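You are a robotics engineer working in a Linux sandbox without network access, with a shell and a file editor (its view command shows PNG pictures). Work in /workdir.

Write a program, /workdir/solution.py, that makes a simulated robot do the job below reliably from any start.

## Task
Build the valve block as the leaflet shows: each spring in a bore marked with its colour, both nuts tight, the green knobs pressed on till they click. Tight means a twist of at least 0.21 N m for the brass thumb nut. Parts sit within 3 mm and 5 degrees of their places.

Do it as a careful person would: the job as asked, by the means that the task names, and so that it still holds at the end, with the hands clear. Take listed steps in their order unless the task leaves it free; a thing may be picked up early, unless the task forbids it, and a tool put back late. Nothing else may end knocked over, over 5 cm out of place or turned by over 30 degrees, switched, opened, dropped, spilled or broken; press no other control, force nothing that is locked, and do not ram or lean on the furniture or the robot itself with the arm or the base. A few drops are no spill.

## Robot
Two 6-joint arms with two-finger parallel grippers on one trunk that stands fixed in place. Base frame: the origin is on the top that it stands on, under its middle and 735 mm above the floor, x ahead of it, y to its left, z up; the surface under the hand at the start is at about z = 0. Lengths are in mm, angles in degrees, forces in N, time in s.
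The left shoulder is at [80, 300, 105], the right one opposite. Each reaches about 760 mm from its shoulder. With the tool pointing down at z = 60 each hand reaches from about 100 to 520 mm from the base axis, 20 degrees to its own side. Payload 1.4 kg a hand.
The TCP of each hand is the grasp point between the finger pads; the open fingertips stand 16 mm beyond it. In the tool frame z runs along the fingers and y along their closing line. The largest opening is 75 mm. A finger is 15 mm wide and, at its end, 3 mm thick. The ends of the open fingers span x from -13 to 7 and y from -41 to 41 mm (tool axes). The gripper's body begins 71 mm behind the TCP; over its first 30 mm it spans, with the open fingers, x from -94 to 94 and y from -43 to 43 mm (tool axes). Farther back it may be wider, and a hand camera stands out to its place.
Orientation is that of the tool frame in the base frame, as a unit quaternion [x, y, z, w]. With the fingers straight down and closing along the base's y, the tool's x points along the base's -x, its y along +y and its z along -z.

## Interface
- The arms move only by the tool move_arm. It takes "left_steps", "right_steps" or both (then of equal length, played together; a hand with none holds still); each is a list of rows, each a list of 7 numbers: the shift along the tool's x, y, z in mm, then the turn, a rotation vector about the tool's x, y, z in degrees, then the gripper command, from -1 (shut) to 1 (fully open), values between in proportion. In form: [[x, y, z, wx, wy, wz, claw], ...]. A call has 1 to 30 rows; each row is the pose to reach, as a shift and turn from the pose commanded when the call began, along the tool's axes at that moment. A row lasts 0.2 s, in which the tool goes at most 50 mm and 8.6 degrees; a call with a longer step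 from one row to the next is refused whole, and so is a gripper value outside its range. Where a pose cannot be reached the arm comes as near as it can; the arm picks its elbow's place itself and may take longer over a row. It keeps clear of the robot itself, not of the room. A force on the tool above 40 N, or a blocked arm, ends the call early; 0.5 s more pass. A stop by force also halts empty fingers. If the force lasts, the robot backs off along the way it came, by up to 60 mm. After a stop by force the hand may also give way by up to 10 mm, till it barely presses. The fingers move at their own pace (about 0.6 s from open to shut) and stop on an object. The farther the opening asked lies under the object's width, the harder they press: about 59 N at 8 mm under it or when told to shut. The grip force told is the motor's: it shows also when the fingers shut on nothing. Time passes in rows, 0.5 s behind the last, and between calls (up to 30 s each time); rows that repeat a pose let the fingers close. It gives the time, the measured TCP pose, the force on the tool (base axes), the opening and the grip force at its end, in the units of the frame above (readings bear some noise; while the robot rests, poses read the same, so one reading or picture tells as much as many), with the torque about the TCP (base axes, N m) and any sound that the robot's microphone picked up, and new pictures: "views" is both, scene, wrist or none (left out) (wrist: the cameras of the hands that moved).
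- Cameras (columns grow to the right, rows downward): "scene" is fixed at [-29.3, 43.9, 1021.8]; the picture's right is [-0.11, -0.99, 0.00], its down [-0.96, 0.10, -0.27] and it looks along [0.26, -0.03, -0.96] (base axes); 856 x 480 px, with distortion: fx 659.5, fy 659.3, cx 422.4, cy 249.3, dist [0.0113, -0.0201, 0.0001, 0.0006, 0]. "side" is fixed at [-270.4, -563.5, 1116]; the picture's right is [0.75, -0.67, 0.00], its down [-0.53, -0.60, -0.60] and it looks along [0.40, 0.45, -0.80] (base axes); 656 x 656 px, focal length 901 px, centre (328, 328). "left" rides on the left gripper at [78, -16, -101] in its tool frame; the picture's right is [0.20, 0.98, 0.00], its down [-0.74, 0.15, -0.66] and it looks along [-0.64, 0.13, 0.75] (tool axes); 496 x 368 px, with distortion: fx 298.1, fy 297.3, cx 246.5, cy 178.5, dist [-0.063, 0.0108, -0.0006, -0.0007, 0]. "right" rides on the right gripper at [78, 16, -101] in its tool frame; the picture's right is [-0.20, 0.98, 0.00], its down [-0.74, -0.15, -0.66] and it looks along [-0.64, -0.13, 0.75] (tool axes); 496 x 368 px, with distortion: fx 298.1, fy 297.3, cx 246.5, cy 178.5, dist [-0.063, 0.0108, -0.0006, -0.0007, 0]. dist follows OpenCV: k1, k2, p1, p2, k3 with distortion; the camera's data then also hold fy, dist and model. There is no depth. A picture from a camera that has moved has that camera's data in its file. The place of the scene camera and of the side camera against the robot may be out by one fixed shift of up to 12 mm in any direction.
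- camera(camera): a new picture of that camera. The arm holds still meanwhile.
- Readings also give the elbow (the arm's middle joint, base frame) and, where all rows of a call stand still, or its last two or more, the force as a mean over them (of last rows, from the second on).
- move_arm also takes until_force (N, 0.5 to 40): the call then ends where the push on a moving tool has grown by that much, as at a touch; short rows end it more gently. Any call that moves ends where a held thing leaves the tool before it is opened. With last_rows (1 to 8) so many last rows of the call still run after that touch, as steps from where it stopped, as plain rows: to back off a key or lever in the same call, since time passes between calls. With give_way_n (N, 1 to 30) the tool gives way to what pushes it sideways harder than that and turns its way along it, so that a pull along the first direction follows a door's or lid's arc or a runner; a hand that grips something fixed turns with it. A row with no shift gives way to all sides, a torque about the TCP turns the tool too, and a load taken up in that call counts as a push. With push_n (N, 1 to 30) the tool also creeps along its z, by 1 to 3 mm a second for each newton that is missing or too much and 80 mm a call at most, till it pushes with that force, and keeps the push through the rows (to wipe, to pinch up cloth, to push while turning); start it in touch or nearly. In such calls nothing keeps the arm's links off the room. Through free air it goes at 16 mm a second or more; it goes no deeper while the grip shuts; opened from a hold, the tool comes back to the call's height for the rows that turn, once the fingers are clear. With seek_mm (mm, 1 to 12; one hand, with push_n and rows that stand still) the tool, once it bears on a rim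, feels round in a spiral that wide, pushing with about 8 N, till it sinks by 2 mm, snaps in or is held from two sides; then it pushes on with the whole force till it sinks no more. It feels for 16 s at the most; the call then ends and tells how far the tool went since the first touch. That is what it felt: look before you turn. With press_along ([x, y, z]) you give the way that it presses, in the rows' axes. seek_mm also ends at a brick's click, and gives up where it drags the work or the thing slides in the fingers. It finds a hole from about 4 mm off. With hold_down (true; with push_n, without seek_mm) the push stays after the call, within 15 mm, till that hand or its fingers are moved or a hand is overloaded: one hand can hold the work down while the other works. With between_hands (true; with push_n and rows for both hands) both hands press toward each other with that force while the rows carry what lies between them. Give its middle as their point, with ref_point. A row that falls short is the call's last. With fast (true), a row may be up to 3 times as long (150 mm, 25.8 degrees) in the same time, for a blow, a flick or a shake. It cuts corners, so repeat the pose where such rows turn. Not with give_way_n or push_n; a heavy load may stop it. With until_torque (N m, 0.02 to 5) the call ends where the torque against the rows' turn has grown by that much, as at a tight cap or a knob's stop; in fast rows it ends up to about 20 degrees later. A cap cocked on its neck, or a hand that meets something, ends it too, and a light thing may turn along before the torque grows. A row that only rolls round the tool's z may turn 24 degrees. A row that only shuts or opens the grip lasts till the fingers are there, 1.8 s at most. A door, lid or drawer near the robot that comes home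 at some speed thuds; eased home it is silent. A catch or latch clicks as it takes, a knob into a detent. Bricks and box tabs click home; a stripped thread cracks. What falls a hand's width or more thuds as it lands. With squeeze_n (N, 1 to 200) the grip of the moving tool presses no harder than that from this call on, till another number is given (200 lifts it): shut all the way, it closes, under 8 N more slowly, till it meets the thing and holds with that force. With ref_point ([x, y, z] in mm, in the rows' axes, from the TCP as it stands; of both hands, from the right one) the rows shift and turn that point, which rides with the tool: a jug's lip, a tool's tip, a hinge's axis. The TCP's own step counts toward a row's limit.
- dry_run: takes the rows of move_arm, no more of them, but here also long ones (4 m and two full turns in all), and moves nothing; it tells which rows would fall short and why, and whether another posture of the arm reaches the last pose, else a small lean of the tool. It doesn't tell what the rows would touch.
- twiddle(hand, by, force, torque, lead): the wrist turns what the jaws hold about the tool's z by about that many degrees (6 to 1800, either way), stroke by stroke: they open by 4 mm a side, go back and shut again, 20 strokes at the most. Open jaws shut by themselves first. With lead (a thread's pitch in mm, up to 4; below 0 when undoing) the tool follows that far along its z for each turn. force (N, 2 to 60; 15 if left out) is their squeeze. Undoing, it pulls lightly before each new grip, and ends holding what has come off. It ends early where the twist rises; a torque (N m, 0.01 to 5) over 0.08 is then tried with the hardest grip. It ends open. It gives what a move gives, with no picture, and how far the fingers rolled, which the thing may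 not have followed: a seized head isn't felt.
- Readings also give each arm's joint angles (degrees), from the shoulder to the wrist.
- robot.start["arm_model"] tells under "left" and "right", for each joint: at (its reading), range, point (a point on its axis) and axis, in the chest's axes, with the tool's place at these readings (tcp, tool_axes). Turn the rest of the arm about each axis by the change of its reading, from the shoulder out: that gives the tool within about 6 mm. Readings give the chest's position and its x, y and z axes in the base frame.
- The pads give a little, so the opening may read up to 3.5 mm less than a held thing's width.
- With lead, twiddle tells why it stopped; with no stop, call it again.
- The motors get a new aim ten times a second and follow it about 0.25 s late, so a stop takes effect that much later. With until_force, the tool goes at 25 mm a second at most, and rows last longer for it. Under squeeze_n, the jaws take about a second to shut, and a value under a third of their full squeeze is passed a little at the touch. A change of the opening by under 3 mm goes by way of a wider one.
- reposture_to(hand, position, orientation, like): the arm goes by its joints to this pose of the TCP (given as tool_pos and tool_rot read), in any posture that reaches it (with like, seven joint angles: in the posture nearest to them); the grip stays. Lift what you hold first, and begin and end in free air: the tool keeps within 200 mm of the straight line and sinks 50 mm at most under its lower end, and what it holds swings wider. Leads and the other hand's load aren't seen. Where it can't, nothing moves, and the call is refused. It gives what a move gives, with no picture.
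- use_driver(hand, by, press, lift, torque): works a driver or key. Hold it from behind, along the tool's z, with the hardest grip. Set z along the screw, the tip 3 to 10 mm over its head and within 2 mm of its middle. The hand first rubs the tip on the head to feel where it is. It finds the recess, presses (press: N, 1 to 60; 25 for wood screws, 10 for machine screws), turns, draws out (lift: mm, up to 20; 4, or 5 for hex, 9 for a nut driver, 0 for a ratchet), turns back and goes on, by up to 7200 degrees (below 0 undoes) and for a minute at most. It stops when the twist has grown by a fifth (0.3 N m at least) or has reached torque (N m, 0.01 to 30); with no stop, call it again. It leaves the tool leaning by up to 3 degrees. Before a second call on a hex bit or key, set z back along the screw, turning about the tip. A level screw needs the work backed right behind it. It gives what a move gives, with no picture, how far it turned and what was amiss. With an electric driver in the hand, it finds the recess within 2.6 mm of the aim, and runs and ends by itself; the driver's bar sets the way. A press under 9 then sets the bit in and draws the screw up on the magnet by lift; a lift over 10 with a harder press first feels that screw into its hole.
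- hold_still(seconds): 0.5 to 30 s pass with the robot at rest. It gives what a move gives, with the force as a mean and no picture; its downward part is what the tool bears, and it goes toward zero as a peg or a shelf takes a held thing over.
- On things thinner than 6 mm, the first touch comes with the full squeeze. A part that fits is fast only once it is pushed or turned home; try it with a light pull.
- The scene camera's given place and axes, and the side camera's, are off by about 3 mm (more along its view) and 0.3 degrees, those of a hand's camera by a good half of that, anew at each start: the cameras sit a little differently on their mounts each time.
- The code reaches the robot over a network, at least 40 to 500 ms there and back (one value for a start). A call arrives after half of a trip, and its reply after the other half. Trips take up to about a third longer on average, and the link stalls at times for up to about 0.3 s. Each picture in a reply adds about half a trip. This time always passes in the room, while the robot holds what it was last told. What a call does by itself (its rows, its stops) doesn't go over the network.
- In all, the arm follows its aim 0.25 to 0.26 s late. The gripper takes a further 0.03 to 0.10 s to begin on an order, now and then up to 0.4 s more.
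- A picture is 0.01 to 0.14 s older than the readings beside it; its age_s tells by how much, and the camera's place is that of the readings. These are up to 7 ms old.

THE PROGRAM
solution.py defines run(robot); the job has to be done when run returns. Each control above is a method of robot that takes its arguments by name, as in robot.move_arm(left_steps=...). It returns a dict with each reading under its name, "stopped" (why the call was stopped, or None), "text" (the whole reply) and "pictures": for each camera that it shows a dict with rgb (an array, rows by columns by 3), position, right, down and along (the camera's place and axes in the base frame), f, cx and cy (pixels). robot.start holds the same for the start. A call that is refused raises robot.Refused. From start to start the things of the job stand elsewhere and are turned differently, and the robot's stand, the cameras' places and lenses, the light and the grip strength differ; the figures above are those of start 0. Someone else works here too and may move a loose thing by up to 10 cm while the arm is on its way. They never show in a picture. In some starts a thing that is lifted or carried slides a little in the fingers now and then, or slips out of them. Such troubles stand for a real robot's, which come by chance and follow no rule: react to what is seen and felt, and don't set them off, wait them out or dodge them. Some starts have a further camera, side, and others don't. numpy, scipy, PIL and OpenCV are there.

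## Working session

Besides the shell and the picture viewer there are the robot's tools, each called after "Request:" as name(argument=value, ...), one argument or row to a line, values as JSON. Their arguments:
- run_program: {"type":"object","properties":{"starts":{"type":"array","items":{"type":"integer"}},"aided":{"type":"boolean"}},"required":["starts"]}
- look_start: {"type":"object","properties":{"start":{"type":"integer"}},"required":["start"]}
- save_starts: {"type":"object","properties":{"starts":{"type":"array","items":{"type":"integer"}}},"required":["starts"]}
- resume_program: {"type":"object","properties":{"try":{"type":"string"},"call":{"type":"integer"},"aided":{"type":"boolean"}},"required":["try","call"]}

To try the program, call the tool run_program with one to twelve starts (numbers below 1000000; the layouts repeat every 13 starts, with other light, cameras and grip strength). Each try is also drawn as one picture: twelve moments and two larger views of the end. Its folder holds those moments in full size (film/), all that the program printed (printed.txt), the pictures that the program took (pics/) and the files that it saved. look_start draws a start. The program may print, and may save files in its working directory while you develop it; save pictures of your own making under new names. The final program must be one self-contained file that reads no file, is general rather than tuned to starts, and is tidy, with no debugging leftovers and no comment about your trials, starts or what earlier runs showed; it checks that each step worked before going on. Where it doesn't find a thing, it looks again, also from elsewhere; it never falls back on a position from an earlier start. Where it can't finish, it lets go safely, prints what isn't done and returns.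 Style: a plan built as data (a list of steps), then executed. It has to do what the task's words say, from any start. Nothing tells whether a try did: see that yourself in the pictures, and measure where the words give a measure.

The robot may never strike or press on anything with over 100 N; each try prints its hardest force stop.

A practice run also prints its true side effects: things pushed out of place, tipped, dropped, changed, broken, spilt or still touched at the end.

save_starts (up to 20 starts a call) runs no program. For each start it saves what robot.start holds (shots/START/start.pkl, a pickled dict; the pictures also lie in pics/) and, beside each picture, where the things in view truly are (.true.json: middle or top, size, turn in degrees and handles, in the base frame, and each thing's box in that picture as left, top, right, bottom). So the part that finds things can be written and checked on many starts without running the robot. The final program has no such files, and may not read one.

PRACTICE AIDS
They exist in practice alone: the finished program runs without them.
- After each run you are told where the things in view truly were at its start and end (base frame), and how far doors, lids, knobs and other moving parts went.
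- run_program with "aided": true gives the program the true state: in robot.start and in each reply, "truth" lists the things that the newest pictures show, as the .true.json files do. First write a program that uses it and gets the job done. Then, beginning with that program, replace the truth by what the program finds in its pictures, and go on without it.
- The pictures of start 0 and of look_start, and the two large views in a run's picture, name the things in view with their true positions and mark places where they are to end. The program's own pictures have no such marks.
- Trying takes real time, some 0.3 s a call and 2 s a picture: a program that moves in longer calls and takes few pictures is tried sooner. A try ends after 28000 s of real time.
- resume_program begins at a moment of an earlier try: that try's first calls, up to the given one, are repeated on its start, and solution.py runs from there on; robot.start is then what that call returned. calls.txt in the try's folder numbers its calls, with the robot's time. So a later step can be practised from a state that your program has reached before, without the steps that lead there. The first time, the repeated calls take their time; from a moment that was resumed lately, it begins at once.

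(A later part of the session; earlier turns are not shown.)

Request:
run_program(
  starts=[1,2,3,4,5,6,7,8,9,10,11,12],
)

```text
start 1: the program ran to its end; ended at 81 s after 33 calls; force stops 0; side effects: none; picture: runs/008_start1/film.png
truly, at the start (base frame, mm): valve liner middle [281.0, 170.0, 22.0], turned -31.0 degrees; valve spring middle [284.0, -321.0, 29.0], turned -71.0 degrees; valve spool middle [320.0, -266.0, 37.0], turned -71.0 degrees; valve liner middle [329.0, -170.0, 22.0], turned -123.0 degrees; valve spring middle [271.0, -283.0, 29.0], turned -71.0 degrees; valve spool middle [333.0, -304.0, 37.0], turned -71.0 degrees; valve liner middle [58.0, 131.0, 22.0], turned 140.0 degrees; valve spring middle [296.0, -359.0, 29.0], turned -71.0 degrees; valve spool middle [346.0, -342.0, 37.0], turned -71.0 degrees; valve liner middle [221.0, 251.0, 22.0], turned -178.0 degrees; valve spring middle [309.0, -396.0, 29.0], turned -71.0 degrees; valve spool middle [359.0, -380.0, 37.0], turned -71.0 degrees; fibre gasket middle [349.0, 151.0, 21.0], turned -86.0 degrees; valve cover middle [311.0, 325.0, 15.0], turned -96.0 degrees; spool knob middle [73.0, -172.0, 8.0], turned 173.0 degrees; spool knob middle [475.0, -447.0, 8.0], turned -56.0 degrees
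truly, at the end (base frame, mm): valve liner middle [281.0, 170.0, 22.0], turned -31.0 degrees; valve spring middle [284.0, -321.0, 29.0], turned -71.0 degrees; valve spool middle [320.0, -266.0, 37.0], turned -71.0 degrees; valve liner middle [329.0, -170.0, 22.0], turned -123.0 degrees; valve spring middle [271.0, -283.0, 29.0], turned -71.0 degrees; valve spool middle [333.0, -304.0, 37.0], turned -71.0 degrees; valve liner middle [58.0, 131.0, 22.0], turned 140.0 degrees; valve spring middle [296.0, -359.0, 29.0], turned -71.0 degrees; valve spool middle [346.0, -342.0, 37.0], turned -71.0 degrees; valve liner middle [221.0, 251.0, 22.0], turned -178.0 degrees; valve spring middle [309.0, -396.0, 29.0], turned -71.0 degrees; valve spool middle [359.0, -380.0, 37.0], turned -71.0 degrees; fibre gasket middle [349.0, 151.0, 21.0], turned -86.0 degrees; valve cover middle [311.0, 325.0, 15.0], turned -96.0 degrees; spool knob middle [73.0, -172.0, 8.0], turned 173.0 degrees; spool knob middle [475.0, -447.0, 8.0], turned -56.0 degrees
taken 81.6893196105957

start 2: the program ran to its end; ended at 87 s after 33 calls; force stops 0; side effects: none; picture: runs/008_start2/film.png
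truly, at the start (base frame, mm): valve liner middle [194.0, 35.0, 22.0], turned 84.0 degrees; valve spring middle [248.0, -204.0, 29.0], turned -91.0 degrees; valve spool middle [301.0, -165.0, 37.0], turned -91.0 degrees; valve liner middle [209.0, 164.0, 22.0], turned 97.0 degrees; valve spring middle [249.0, -164.0, 29.0], turned -91.0 degrees; valve spool middle [300.0, -205.0, 37.0], turned -91.0 degrees; valve liner middle [322.0, 37.0, 22.0], turned -25.0 degrees; valve spring middle [248.0, -244.0, 29.0], turned -91.0 degrees; valve spool middle [300.0, -245.0, 37.0], turned -91.0 degrees; valve liner middle [420.0, 58.0, 22.0], turned 78.0 degrees; valve spring middle [247.0, -284.0, 29.0], turned -91.0 degrees; valve spool middle [299.0, -285.0, 37.0], turned -91.0 degrees; fibre gasket middle [315.0, 262.0, 15.0], turned -85.0 degrees; valve cover middle [418.0, -101.0, 6.0], turned -77.0 degrees; spool knob middle [329.0, -44.0, 8.0], turned -169.0 degrees; spool knob middle [496.0, -324.0, 8.0], turned 12.0 degrees
truly, at the end (base frame, mm): valve liner middle [194.0, 35.0, 22.0], turned 84.0 degrees; valve spring middle [248.0, -204.0, 29.0], turned -91.0 degrees; valve spool middle [301.0, -165.0, 37.0], turned -91.0 degrees; valve liner middle [209.0, 164.0, 22.0], turned 97.0 degrees; valve spring middle [249.0, -164.0, 29.0], turned -91.0 degrees; valve spool middle [300.0, -205.0, 37.0], turned -91.0 degrees; valve liner middle [322.0, 37.0, 22.0], turned -25.0 degrees; valve spring middle [248.0, -244.0, 29.0], turned -91.0 degrees; valve spool middle [300.0, -245.0, 37.0], turned -91.0 degrees; valve liner middle [420.0, 58.0, 22.0], turned 78.0 degrees; valve spring middle [247.0, -284.0, 29.0], turned -91.0 degrees; valve spool middle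 [299.0, -285.0, 37.0], turned -91.0 degrees; fibre gasket middle [315.0, 262.0, 15.0], turned -85.0 degrees; valve cover middle [418.0, -101.0, 6.0], turned -77.0 degrees; spool knob middle [329.0, -44.0, 8.0], turned -169.0 degrees; spool knob middle [496.0, -324.0, 8.0], turned 12.0 degrees
taken 92.00184988975525

start 3: the program ran to its end; ended at 79 s after 33 calls; force stops 0; side effects: none; picture: runs/008_start3/film.png
truly, at the start (base frame, mm): valve liner middle [241.0, 325.0, 22.0], turned 129.0 degrees; valve spring middle [342.0, -278.0, 29.0], turned -92.0 degrees; valve spool middle [395.0, -240.0, 37.0], turned -92.0 degrees; valve liner middle [360.0, -166.0, 22.0], turned 48.0 degrees; valve spring middle [343.0, -239.0, 29.0], turned -92.0 degrees; valve spool middle [394.0, -280.0, 37.0], turned -92.0 degrees; valve liner middle [151.0, 167.0, 22.0], turned 164.0 degrees; valve spring middle [341.0, -318.0, 29.0], turned -92.0 degrees; valve spool middle [393.0, -320.0, 37.0], turned -92.0 degrees; valve liner middle [481.0, -142.0, 22.0], turned 90.0 degrees; valve spring middle [339.0, -358.0, 29.0], turned -92.0 degrees; valve spool middle [391.0, -360.0, 37.0], turned -92.0 degrees; fibre gasket middle [334.0, 103.0, 15.0], turned -88.0 degrees; valve cover middle [322.0, 186.0, 22.0], turned -151.0 degrees; spool knob middle [347.0, -436.0, 8.0], turned -144.0 degrees; spool knob middle [438.0, -17.0, 8.0], turned 119.0 degrees
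truly, at the end (base frame, mm): valve liner middle [241.0, 325.0, 22.0], turned 129.0 degrees; valve spring middle [342.0, -278.0, 29.0], turned -92.0 degrees; valve spool middle [395.0, -240.0, 37.0], turned -92.0 degrees; valve liner middle [360.0, -166.0, 22.0], turned 48.0 degrees; valve spring middle [343.0, -239.0, 29.0], turned -92.0 degrees; valve spool middle [394.0, -280.0, 37.0], turned -92.0 degrees; valve liner middle [151.0, 167.0, 22.0], turned 164.0 degrees; valve spring middle [341.0, -318.0, 29.0], turned -92.0 degrees; valve spool middle [393.0, -320.0, 37.0], turned -92.0 degrees; valve liner middle [481.0, -142.0, 22.0], turned 90.0 degrees; valve spring middle [339.0, -358.0, 29.0], turned -92.0 degrees; valve spool middle [391.0, -360.0, 37.0], turned -92.0 degrees; fibre gasket middle [334.0, 103.0, 15.0], turned -88.0 degrees; valve cover middle [322.0, 186.0, 22.0], turned -151.0 degrees; spool knob middle [347.0, -436.0, 8.0], turned -144.0 degrees; spool knob middle [438.0, -17.0, 8.0], turned 119.0 degrees
taken 76.90298771858215

start 4: the program ran to its end; ended at 79 s after 33 calls; force stops 0; side effects: none; picture: runs/008_start4/film.png
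truly, at the start (base frame, mm): valve liner middle [431.0, 64.0, 22.0], turned -148.0 degrees; valve spring middle [269.0, -207.0, 29.0], turned -94.0 degrees; valve spool middle [324.0, -170.0, 37.0], turned -94.0 degrees; valve liner middle [331.0, -36.0, 22.0], turned 67.0 degrees; valve spring middle [272.0, -167.0, 29.0], turned -94.0 degrees; valve spool middle [321.0, -210.0, 37.0], turned -94.0 degrees; valve liner middle [145.0, 259.0, 22.0], turned -118.0 degrees; valve spring middle [267.0, -247.0, 29.0], turned -94.0 degrees; valve spool middle [319.0, -250.0, 37.0], turned -94.0 degrees; valve liner middle [360.0, 396.0, 22.0], turned 55.0 degrees; valve spring middle [265.0, -287.0, 29.0], turned -94.0 degrees; valve spool middle [316.0, -290.0, 37.0], turned -94.0 degrees; fibre gasket middle [364.0, 189.0, 30.0], turned -91.0 degrees; valve cover middle [446.0, 293.0, 17.0], turned 10.0 degrees; spool knob middle [133.0, 47.0, 8.0], turned -152.0 degrees; spool knob middle [370.0, -109.0, 8.0], turned -90.0 degrees
truly, at the end (base frame, mm): valve liner middle [431.0, 64.0, 22.0], turned -148.0 degrees; valve spring middle [269.0, -207.0, 29.0], turned -94.0 degrees; valve spool middle [324.0, -170.0, 37.0], turned -94.0 degrees; valve liner middle [331.0, -36.0, 22.0], turned 67.0 degrees; valve spring middle [272.0, -167.0, 29.0], turned -94.0 degrees; valve spool middle [321.0, -210.0, 37.0], turned -94.0 degrees; valve liner middle [145.0, 259.0, 22.0], turned -118.0 degrees; valve spring middle [267.0, -247.0, 29.0], turned -94.0 degrees; valve spool middle [319.0, -250.0, 37.0], turned -94.0 degrees; valve liner middle [360.0, 396.0, 22.0], turned 55.0 degrees; valve spring middle [265.0, -287.0, 29.0], turned -94.0 degrees; valve spool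 middle [316.0, -290.0, 37.0], turned -94.0 degrees; fibre gasket middle [364.0, 189.0, 30.0], turned -91.0 degrees; valve cover middle [446.0, 293.0, 17.0], turned 10.0 degrees; spool knob middle [133.0, 47.0, 8.0], turned -152.0 degrees; spool knob middle [370.0, -109.0, 8.0], turned -90.0 degrees
taken 77.97358679771423

start 5: the program ran to its end; ended at 89 s after 33 calls; force stops 0; side effects: none; picture: runs/008_start5/film.png
truly, at the start (base frame, mm): valve liner middle [173.0, -152.0, 22.0], turned 137.0 degrees; valve spring middle [252.0, -412.0, 29.0], turned -105.0 degrees; valve spool middle [313.0, -387.0, 37.0], turned -105.0 degrees; valve liner middle [404.0, -118.0, 22.0], turned -130.0 degrees; valve spring middle [263.0, -373.0, 29.0], turned -105.0 degrees; valve spool middle [303.0, -426.0, 37.0], turned -105.0 degrees; valve liner middle [188.0, -38.0, 22.0], turned -126.0 degrees; valve spring middle [242.0, -451.0, 29.0], turned -105.0 degrees; valve spool middle [292.0, -464.0, 37.0], turned -105.0 degrees; valve liner middle [247.0, 139.0, 22.0], turned 95.0 degrees; valve spring middle [232.0, -489.0, 29.0], turned -105.0 degrees; valve spool middle [282.0, -503.0, 37.0], turned -105.0 degrees; fibre gasket middle [343.0, 43.0, 15.0], turned -84.0 degrees; valve cover middle [112.0, 39.0, 6.0], turned 88.0 degrees; spool knob middle [406.0, -473.0, 8.0], turned 165.0 degrees; spool knob middle [204.0, -224.0, 8.0], turned 15.0 degrees
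truly, at the end (base frame, mm): valve liner middle [173.0, -152.0, 22.0], turned 137.0 degrees; valve spring middle [252.0, -412.0, 29.0], turned -105.0 degrees; valve spool middle [313.0, -387.0, 37.0], turned -105.0 degrees; valve liner middle [404.0, -118.0, 22.0], turned -130.0 degrees; valve spring middle [263.0, -373.0, 29.0], turned -105.0 degrees; valve spool middle [303.0, -426.0, 37.0], turned -105.0 degrees; valve liner middle [188.0, -38.0, 22.0], turned -126.0 degrees; valve spring middle [242.0, -451.0, 29.0], turned -105.0 degrees; valve spool middle [292.0, -464.0, 37.0], turned -105.0 degrees; valve liner middle [247.0, 139.0, 22.0], turned 95.0 degrees; valve spring middle [232.0, -489.0, 29.0], turned -105.0 degrees; valve spool middle [282.0, -503.0, 37.0], turned -105.0 degrees; fibre gasket middle [343.0, 43.0, 15.0], turned -84.0 degrees; valve cover middle [112.0, 39.0, 6.0], turned 88.0 degrees; spool knob middle [406.0, -473.0, 8.0], turned 165.0 degrees; spool knob middle [204.0, -224.0, 8.0], turned 15.0 degrees
taken 86.01686835289001

start 6: the program ran to its end; ended at 81 s after 33 calls; force stops 0; side effects: none; picture: runs/008_start6/film.png
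truly, at the start (base frame, mm): valve liner middle [63.0, -86.0, 22.0], turned 83.0 degrees; valve spring middle [252.0, -301.0, 29.0], turned -84.0 degrees; valve spool middle [299.0, -256.0, 37.0], turned -84.0 degrees; valve liner middle [97.0, 139.0, 22.0], turned 167.0 degrees; valve spring middle [247.0, -261.0, 29.0], turned -84.0 degrees; valve spool middle [303.0, -295.0, 37.0], turned -84.0 degrees; valve liner middle [232.0, 94.0, 22.0], turned 16.0 degrees; valve spring middle [256.0, -341.0, 29.0], turned -84.0 degrees; valve spool middle [308.0, -335.0, 37.0], turned -84.0 degrees; valve liner middle [144.0, 23.0, 22.0], turned -39.0 degrees; valve spring middle [260.0, -380.0, 29.0], turned -84.0 degrees; valve spool middle [312.0, -375.0, 37.0], turned -84.0 degrees; fibre gasket middle [346.0, 123.0, 21.0], turned -94.0 degrees; valve cover middle [320.0, 314.0, 14.0], turned -74.0 degrees; spool knob middle [388.0, -163.0, 8.0], turned -116.0 degrees; spool knob middle [432.0, -440.0, 8.0], turned 112.0 degrees
truly, at the end (base frame, mm): valve liner middle [63.0, -86.0, 22.0], turned 83.0 degrees; valve spring middle [252.0, -301.0, 29.0], turned -84.0 degrees; valve spool middle [299.0, -256.0, 37.0], turned -84.0 degrees; valve liner middle [97.0, 139.0, 22.0], turned 167.0 degrees; valve spring middle [247.0, -261.0, 29.0], turned -84.0 degrees; valve spool middle [303.0, -295.0, 37.0], turned -84.0 degrees; valve liner middle [232.0, 94.0, 22.0], turned 16.0 degrees; valve spring middle [256.0, -341.0, 29.0], turned -84.0 degrees; valve spool middle [308.0, -335.0, 37.0], turned -84.0 degrees; valve liner middle [144.0, 23.0, 22.0], turned -39.0 degrees; valve spring middle [260.0, -380.0, 29.0], turned -84.0 degrees; valve spool middle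 [312.0, -375.0, 37.0], turned -84.0 degrees; fibre gasket middle [346.0, 123.0, 21.0], turned -94.0 degrees; valve cover middle [320.0, 314.0, 14.0], turned -74.0 degrees; spool knob middle [388.0, -163.0, 8.0], turned -116.0 degrees; spool knob middle [432.0, -440.0, 8.0], turned 112.0 degrees
taken 71.43854451179504

start 7: the program ran to its end; ended at 93 s after 33 calls; force stops 0; side effects: none; picture: runs/008_start7/film.png
truly, at the start (base frame, mm): valve liner middle [123.0, 69.0, 22.0], turned 95.0 degrees; valve spring middle [296.0, -311.0, 29.0], turned -85.0 degrees; valve spool middle [344.0, -267.0, 37.0], turned -85.0 degrees; valve liner middle [319.0, -119.0, 22.0], turned -150.0 degrees; valve spring middle [293.0, -272.0, 29.0], turned -85.0 degrees; valve spool middle [348.0, -307.0, 37.0], turned -85.0 degrees; valve liner middle [260.0, 163.0, 22.0], turned -165.0 degrees; valve spring middle [299.0, -351.0, 29.0], turned -85.0 degrees; valve spool middle [351.0, -347.0, 37.0], turned -85.0 degrees; valve liner middle [209.0, 287.0, 22.0], turned 26.0 degrees; valve spring middle [302.0, -391.0, 29.0], turned -85.0 degrees; valve spool middle [354.0, -387.0, 37.0], turned -85.0 degrees; fibre gasket middle [346.0, 199.0, 15.0], turned -98.0 degrees; valve cover middle [428.0, -30.0, 14.0], turned 95.0 degrees; spool knob middle [441.0, -146.0, 8.0], turned -100.0 degrees; spool knob middle [129.0, -178.0, 8.0], turned -24.0 degrees
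truly, at the end (base frame, mm): valve liner middle [123.0, 69.0, 22.0], turned 95.0 degrees; valve spring middle [296.0, -311.0, 29.0], turned -85.0 degrees; valve spool middle [344.0, -267.0, 37.0], turned -85.0 degrees; valve liner middle [319.0, -119.0, 22.0], turned -150.0 degrees; valve spring middle [293.0, -272.0, 29.0], turned -85.0 degrees; valve spool middle [348.0, -307.0, 37.0], turned -85.0 degrees; valve liner middle [260.0, 163.0, 22.0], turned -165.0 degrees; valve spring middle [299.0, -351.0, 29.0], turned -85.0 degrees; valve spool middle [351.0, -347.0, 37.0], turned -85.0 degrees; valve liner middle [209.0, 287.0, 22.0], turned 26.0 degrees; valve spring middle [302.0, -391.0, 29.0], turned -85.0 degrees; valve spool middle [354.0, -387.0, 37.0], turned -85.0 degrees; fibre gasket middle [346.0, 199.0, 15.0], turned -98.0 degrees; valve cover middle [428.0, -30.0, 14.0], turned 95.0 degrees; spool knob middle [441.0, -146.0, 8.0], turned -100.0 degrees; spool knob middle [129.0, -178.0, 8.0], turned -24.0 degrees
taken 76.42462468147278

start 8: the program ran to its end; ended at 87 s after 33 calls; force stops 0; side effects: none; picture: runs/008_start8/film.png
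truly, at the start (base frame, mm): valve liner middle [223.0, 276.0, 22.0], turned 97.0 degrees; valve spring middle [331.0, -208.0, 29.0], turned -94.0 degrees; valve spool middle [385.0, -172.0, 37.0], turned -94.0 degrees; valve liner middle [272.0, 231.0, 22.0], turned 0.0 degrees; valve spring middle [334.0, -168.0, 29.0], turned -94.0 degrees; valve spool middle [382.0, -212.0, 37.0], turned -94.0 degrees; valve liner middle [180.0, 328.0, 22.0], turned -61.0 degrees; valve spring middle [328.0, -248.0, 29.0], turned -94.0 degrees; valve spool middle [379.0, -252.0, 37.0], turned -94.0 degrees; valve liner middle [495.0, 317.0, 22.0], turned 149.0 degrees; valve spring middle [325.0, -288.0, 29.0], turned -94.0 degrees; valve spool middle [376.0, -292.0, 37.0], turned -94.0 degrees; fibre gasket middle [334.0, 188.0, 15.0], turned -93.0 degrees; valve cover middle [450.0, 25.0, 15.0], turned -94.0 degrees; spool knob middle [416.0, -77.0, 11.0], turned 27.0 degrees; spool knob middle [376.0, -400.0, 8.0], turned -99.0 degrees
truly, at the end (base frame, mm): valve liner middle [223.0, 276.0, 22.0], turned 97.0 degrees; valve spring middle [331.0, -208.0, 29.0], turned -94.0 degrees; valve spool middle [385.0, -172.0, 37.0], turned -94.0 degrees; valve liner middle [272.0, 231.0, 22.0], turned 0.0 degrees; valve spring middle [334.0, -168.0, 29.0], turned -94.0 degrees; valve spool middle [382.0, -212.0, 37.0], turned -94.0 degrees; valve liner middle [180.0, 328.0, 22.0], turned -61.0 degrees; valve spring middle [328.0, -248.0, 29.0], turned -94.0 degrees; valve spool middle [379.0, -252.0, 37.0], turned -94.0 degrees; valve liner middle [495.0, 317.0, 22.0], turned 149.0 degrees; valve spring middle [325.0, -288.0, 29.0], turned -94.0 degrees; valve spool middle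 [376.0, -292.0, 37.0], turned -94.0 degrees; fibre gasket middle [334.0, 188.0, 15.0], turned -93.0 degrees; valve cover middle [450.0, 25.0, 15.0], turned -94.0 degrees; spool knob middle [416.0, -77.0, 11.0], turned 27.0 degrees; spool knob middle [376.0, -400.0, 8.0], turned -99.0 degrees
taken 90.20231103897095

start 9: the program ran to its end; ended at 78 s after 33 calls; force stops 0; side effects: none; picture: runs/008_start9/film.png
truly, at the start (base frame, mm): valve liner middle [329.0, -1.0, 22.0], turned 5.0 degrees; valve spring middle [254.0, -270.0, 29.0], turned -69.0 degrees; valve spool middle [289.0, -214.0, 37.0], turned -69.0 degrees; valve liner middle [289.0, 455.0, 22.0], turned 94.0 degrees; valve spring middle [240.0, -232.0, 29.0], turned -69.0 degrees; valve spool middle [303.0, -251.0, 37.0], turned -69.0 degrees; valve liner middle [135.0, -19.0, 22.0], turned 22.0 degrees; valve spring middle [268.0, -307.0, 29.0], turned -69.0 degrees; valve spool middle [317.0, -289.0, 37.0], turned -69.0 degrees; valve liner middle [177.0, 125.0, 22.0], turned -51.0 degrees; valve spring middle [282.0, -345.0, 29.0], turned -69.0 degrees; valve spool middle [331.0, -326.0, 37.0], turned -69.0 degrees; fibre gasket middle [337.0, 210.0, 15.0], turned -88.0 degrees; valve cover middle [445.0, 286.0, 20.0], turned -6.0 degrees; spool knob middle [128.0, -250.0, 8.0], turned 59.0 degrees; spool knob middle [384.0, -55.0, 8.0], turned -76.0 degrees
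truly, at the end (base frame, mm): valve liner middle [329.0, -1.0, 22.0], turned 5.0 degrees; valve spring middle [254.0, -270.0, 29.0], turned -69.0 degrees; valve spool middle [289.0, -214.0, 37.0], turned -69.0 degrees; valve liner middle [289.0, 455.0, 22.0], turned 94.0 degrees; valve spring middle [240.0, -232.0, 29.0], turned -69.0 degrees; valve spool middle [303.0, -251.0, 37.0], turned -69.0 degrees; valve liner middle [135.0, -19.0, 22.0], turned 22.0 degrees; valve spring middle [268.0, -307.0, 29.0], turned -69.0 degrees; valve spool middle [317.0, -289.0, 37.0], turned -69.0 degrees; valve liner middle [177.0, 125.0, 22.0], turned -51.0 degrees; valve spring middle [282.0, -345.0, 29.0], turned -69.0 degrees; valve spool middle [331.0, -326.0, 37.0], turned -69.0 degrees; fibre gasket middle [337.0, 210.0, 15.0], turned -88.0 degrees; valve cover middle [445.0, 286.0, 20.0], turned -6.0 degrees; spool knob middle [128.0, -250.0, 8.0], turned 59.0 degrees; spool knob middle [384.0, -55.0, 8.0], turned -76.0 degrees
taken 70.44246697425842

start 10: the program ran to its end; ended at 77 s after 33 calls; force stops 0; side effects: none; picture: runs/008_start10/film.png
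truly, at the start (base frame, mm): valve liner middle [351.0, 266.0, 22.0], turned 108.0 degrees; valve spring middle [192.0, 28.0, 29.0], turned -70.0 degrees; valve spool middle [227.0, 84.0, 37.0], turned -70.0 degrees; valve liner middle [160.0, 299.0, 22.0], turned 24.0 degrees; valve spring middle [179.0, 66.0, 29.0], turned -70.0 degrees; valve spool middle [241.0, 46.0, 37.0], turned -70.0 degrees; valve liner middle [250.0, 669.0, 22.0], turned -144.0 degrees; valve spring middle [206.0, -9.0, 29.0], turned -70.0 degrees; valve spool middle [255.0, 9.0, 37.0], turned -70.0 degrees; valve liner middle [525.0, 592.0, 22.0], turned 43.0 degrees; valve spring middle [219.0, -47.0, 29.0], turned -70.0 degrees; valve spool middle [268.0, -29.0, 37.0], turned -70.0 degrees; fibre gasket middle [345.0, 535.0, 15.0], turned -82.0 degrees; valve cover middle [151.0, 528.0, 6.0], turned -72.0 degrees; spool knob middle [319.0, 379.0, 8.0], turned -50.0 degrees; spool knob middle [293.0, 156.0, 8.0], turned -87.0 degrees
truly, at the end (base frame, mm): valve liner middle [351.0, 266.0, 22.0], turned 108.0 degrees; valve spring middle [192.0, 28.0, 29.0], turned -70.0 degrees; valve spool middle [227.0, 84.0, 37.0], turned -70.0 degrees; valve liner middle [160.0, 299.0, 22.0], turned 24.0 degrees; valve spring middle [179.0, 66.0, 29.0], turned -70.0 degrees; valve spool middle [241.0, 46.0, 37.0], turned -70.0 degrees; valve liner middle [250.0, 669.0, 22.0], turned -144.0 degrees; valve spring middle [206.0, -9.0, 29.0], turned -70.0 degrees; valve spool middle [255.0, 9.0, 37.0], turned -70.0 degrees; valve liner middle [525.0, 592.0, 22.0], turned 43.0 degrees; valve spring middle [219.0, -47.0, 29.0], turned -70.0 degrees; valve spool middle [268.0, -29.0, 37.0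], turned -70.0 degrees; fibre gasket middle [345.0, 535.0, 15.0], turned -82.0 degrees; valve cover middle [151.0, 528.0, 6.0], turned -72.0 degrees; spool knob middle [319.0, 379.0, 8.0], turned -50.0 degrees; spool knob middle [293.0, 156.0, 8.0], turned -87.0 degrees
taken 75.09502792358398

start 11: the program ran to its end; ended at 76 s after 33 calls; force stops 0; side effects: none; picture: runs/008_start11/film.png
truly, at the start (base frame, mm): valve liner middle [113.0, 455.0, 22.0], turned 57.0 degrees; valve spring middle [234.0, -125.0, 29.0], turned -90.0 degrees; valve spool middle [286.0, -85.0, 37.0], turned -90.0 degrees; valve liner middle [337.0, 150.0, 22.0], turned 81.0 degrees; valve spring middle [234.0, -85.0, 29.0], turned -90.0 degrees; valve spool middle [286.0, -125.0, 37.0], turned -90.0 degrees; valve liner middle [399.0, 141.0, 22.0], turned 137.0 degrees; valve spring middle [234.0, -165.0, 29.0], turned -90.0 degrees; valve spool middle [286.0, -165.0, 37.0], turned -90.0 degrees; valve liner middle [345.0, 84.0, 22.0], turned 134.0 degrees; valve spring middle [234.0, -205.0, 29.0], turned -90.0 degrees; valve spool middle [286.0, -205.0, 37.0], turned -90.0 degrees; fibre gasket middle [351.0, 327.0, 15.0], turned -94.0 degrees; valve cover middle [265.0, 351.0, 6.0], turned 88.0 degrees; spool knob middle [365.0, -240.0, 8.0], turned 21.0 degrees; spool knob middle [400.0, -104.0, 8.0], turned 51.0 degrees
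truly, at the end (base frame, mm): valve liner middle [113.0, 455.0, 22.0], turned 57.0 degrees; valve spring middle [234.0, -125.0, 29.0], turned -90.0 degrees; valve spool middle [286.0, -85.0, 37.0], turned -90.0 degrees; valve liner middle [337.0, 150.0, 22.0], turned 81.0 degrees; valve spring middle [234.0, -85.0, 29.0], turned -90.0 degrees; valve spool middle [286.0, -125.0, 37.0], turned -90.0 degrees; valve liner middle [399.0, 141.0, 22.0], turned 137.0 degrees; valve spring middle [234.0, -165.0, 29.0], turned -90.0 degrees; valve spool middle [286.0, -165.0, 37.0], turned -90.0 degrees; valve liner middle [345.0, 84.0, 22.0], turned 134.0 degrees; valve spring middle [234.0, -205.0, 29.0], turned -90.0 degrees; valve spool middle [286.0, -205.0, 37.0], turned -90.0 degrees; fibre gasket middle [351.0, 327.0, 15.0], turned -94.0 degrees; valve cover middle [265.0, 351.0, 6.0], turned 88.0 degrees; spool knob middle [365.0, -240.0, 8.0], turned 21.0 degrees; spool knob middle [400.0, -104.0, 8.0], turned 51.0 degrees
taken 69.12798476219177

start 12: the program ran to its end; ended at 80 s after 33 calls; force stops 0; side effects: none; picture: runs/008_start12/film.png
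truly, at the start (base frame, mm): valve liner middle [83.0, 566.0, 22.0], turned 108.0 degrees; valve spring middle [266.0, 143.0, 29.0], turned -92.0 degrees; valve spool middle [319.0, 181.0, 37.0], turned -92.0 degrees; valve liner middle [242.0, 611.0, 22.0], turned -157.0 degrees; valve spring middle [267.0, 183.0, 29.0], turned -92.0 degrees; valve spool middle [318.0, 141.0, 37.0], turned -92.0 degrees; valve liner middle [142.0, 446.0, 22.0], turned 64.0 degrees; valve spring middle [264.0, 103.0, 29.0], turned -92.0 degrees; valve spool middle [316.0, 101.0, 37.0], turned -92.0 degrees; valve liner middle [333.0, 423.0, 22.0], turned -126.0 degrees; valve spring middle [263.0, 63.0, 29.0], turned -92.0 degrees; valve spool middle [315.0, 61.0, 37.0], turned -92.0 degrees; fibre gasket middle [341.0, 595.0, 15.0], turned -91.0 degrees; valve cover middle [413.0, 340.0, 6.0], turned 98.0 degrees; spool knob middle [182.0, 298.0, 8.0], turned 120.0 degrees; spool knob middle [103.0, 136.0, 8.0], turned 151.0 degrees
truly, at the end (base frame, mm): valve liner middle [83.0, 566.0, 22.0], turned 108.0 degrees; valve spring middle [266.0, 143.0, 29.0], turned -92.0 degrees; valve spool middle [319.0, 181.0, 37.0], turned -92.0 degrees; valve liner middle [242.0, 611.0, 22.0], turned -157.0 degrees; valve spring middle [267.0, 183.0, 29.0], turned -92.0 degrees; valve spool middle [318.0, 141.0, 37.0], turned -92.0 degrees; valve liner middle [142.0, 446.0, 22.0], turned 64.0 degrees; valve spring middle [264.0, 103.0, 29.0], turned -92.0 degrees; valve spool middle [316.0, 101.0, 37.0], turned -92.0 degrees; valve liner middle [333.0, 423.0, 22.0], turned -126.0 degrees; valve spring middle [263.0, 63.0, 29.0], turned -92.0 degrees; valve spool middle [315.0,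 61.0, 37.0], turned -92.0 degrees; fibre gasket middle [341.0, 595.0, 15.0], turned -91.0 degrees; valve cover middle [413.0, 340.0, 6.0], turned 98.0 degrees; spool knob middle [182.0, 298.0, 8.0], turned 120.0 degrees; spool knob middle [103.0, 136.0, 8.0], turned 151.0 degrees
taken 77.23107576370239
```

```bash
cd /workdir; ls runs
```

```text
002_start2
003_start2
004_start2
005_start2
007_start0
008_start1
008_start10
008_start11
008_start12
008_start2
008_start3
008_start4
008_start5
008_start6
008_start7
008_start8
008_start9
```

```bash
cd /workdir && ls -la . src exp && cat build.py && wc -l src/*.py
```

```text
.:
total 600
drwxr-xr-x  9 agent agent   4096 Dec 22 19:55 .
drwxr-xr-x 22 root  root    4096 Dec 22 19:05 ..
-rw-r--r--  1 agent agent 257707 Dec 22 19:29 D.pkl
-rw-r--r--  1 agent agent    333 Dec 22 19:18 build.py
-rw-r--r--  1 agent agent   1357 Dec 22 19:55 dv.py
drwxr-xr-x  2 agent agent   4096 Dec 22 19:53 exp
-rw-r--r--  1 agent agent 212194 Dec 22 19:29 fits.pkl
-rw-r--r--  1 agent agent    396 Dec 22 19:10 kin.py
-rw-r--r--  1 agent agent  23406 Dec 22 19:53 lib.py
drwxr-xr-x  2 agent agent   4096 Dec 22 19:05 pics
drwxr-xr-x 19 agent agent   4096 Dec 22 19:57 runs
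drwxr-xr-x 23 agent agent   4096 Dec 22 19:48 shots
-rw-r--r--  1 agent agent  24679 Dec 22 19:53 solution.py
drwxr-xr-x  2 agent agent   4096 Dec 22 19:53 src
drwxr-xr-x  3 agent agent   4096 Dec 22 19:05 start0
-rw-r--r--  1 agent agent   1628 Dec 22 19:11 t1.py
-rw-r--r--  1 agent agent   2104 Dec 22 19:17 t2.py
-rw-r--r--  1 agent agent   1136 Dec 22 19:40 t3.py
-rw-r--r--  1 agent agent   2410 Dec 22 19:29 t4.py
-rw-r--r--  1 agent agent   2017 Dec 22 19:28 t5.py
-rw-r--r--  1 agent agent   2621 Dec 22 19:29 t6.py
-rw-r--r--  1 agent agent   1114 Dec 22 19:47 t7.py
-rw-r--r--  1 agent agent   2235 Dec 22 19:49 t8.py
-rw-r--r--  1 agent agent    666 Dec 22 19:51 t9.py
drwxr-xr-x  2 agent agent   4096 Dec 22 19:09 v

exp:
total 24
drwxr-xr-x 2 agent agent 4096 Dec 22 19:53 .
drwxr-xr-x 9 agent agent 4096 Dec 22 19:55 ..
-rw-r--r-- 1 agent agent  555 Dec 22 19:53 dev.py
-rw-r--r-- 1 agent agent 1675 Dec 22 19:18 e1.py
-rw-r--r-- 1 agent agent 3069 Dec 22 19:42 e2.py
-rw-r--r-- 1 agent agent  716 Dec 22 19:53 e3.py

src:
total 40
drwxr-xr-x 2 agent agent 4096 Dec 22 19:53 .
drwxr-xr-x 9 agent agent 4096 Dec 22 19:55 ..
-rw-r--r-- 1 agent agent 4415 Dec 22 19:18 a_geom.py
-rw-r--r-- 1 agent agent 9064 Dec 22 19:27 b_view.py
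-rw-r--r-- 1 agent agent 3980 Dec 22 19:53 c_space.py
-rw-r--r-- 1 agent agent 5939 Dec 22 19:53 d_arm.py
import sys,glob
# usage: build.py main.py [last-letter]  -> solution.py
mods=sorted(glob.glob('src/*.py'))
main=sys.argv[1:]
txt=''.join(open(m).read().rstrip('\n')+'\n\n\n' for m in mods+main)
open('solution.py','w').write(txt.rstrip('\n')+'\n')
open('lib.py','w').write(''.join(open(m).read().rstrip('\n')+'\n\n\n' for m in mods))
  159 src/a_geom.py
  193 src/b_view.py
   84 src/c_space.py
  126 src/d_arm.py
  562 total
```

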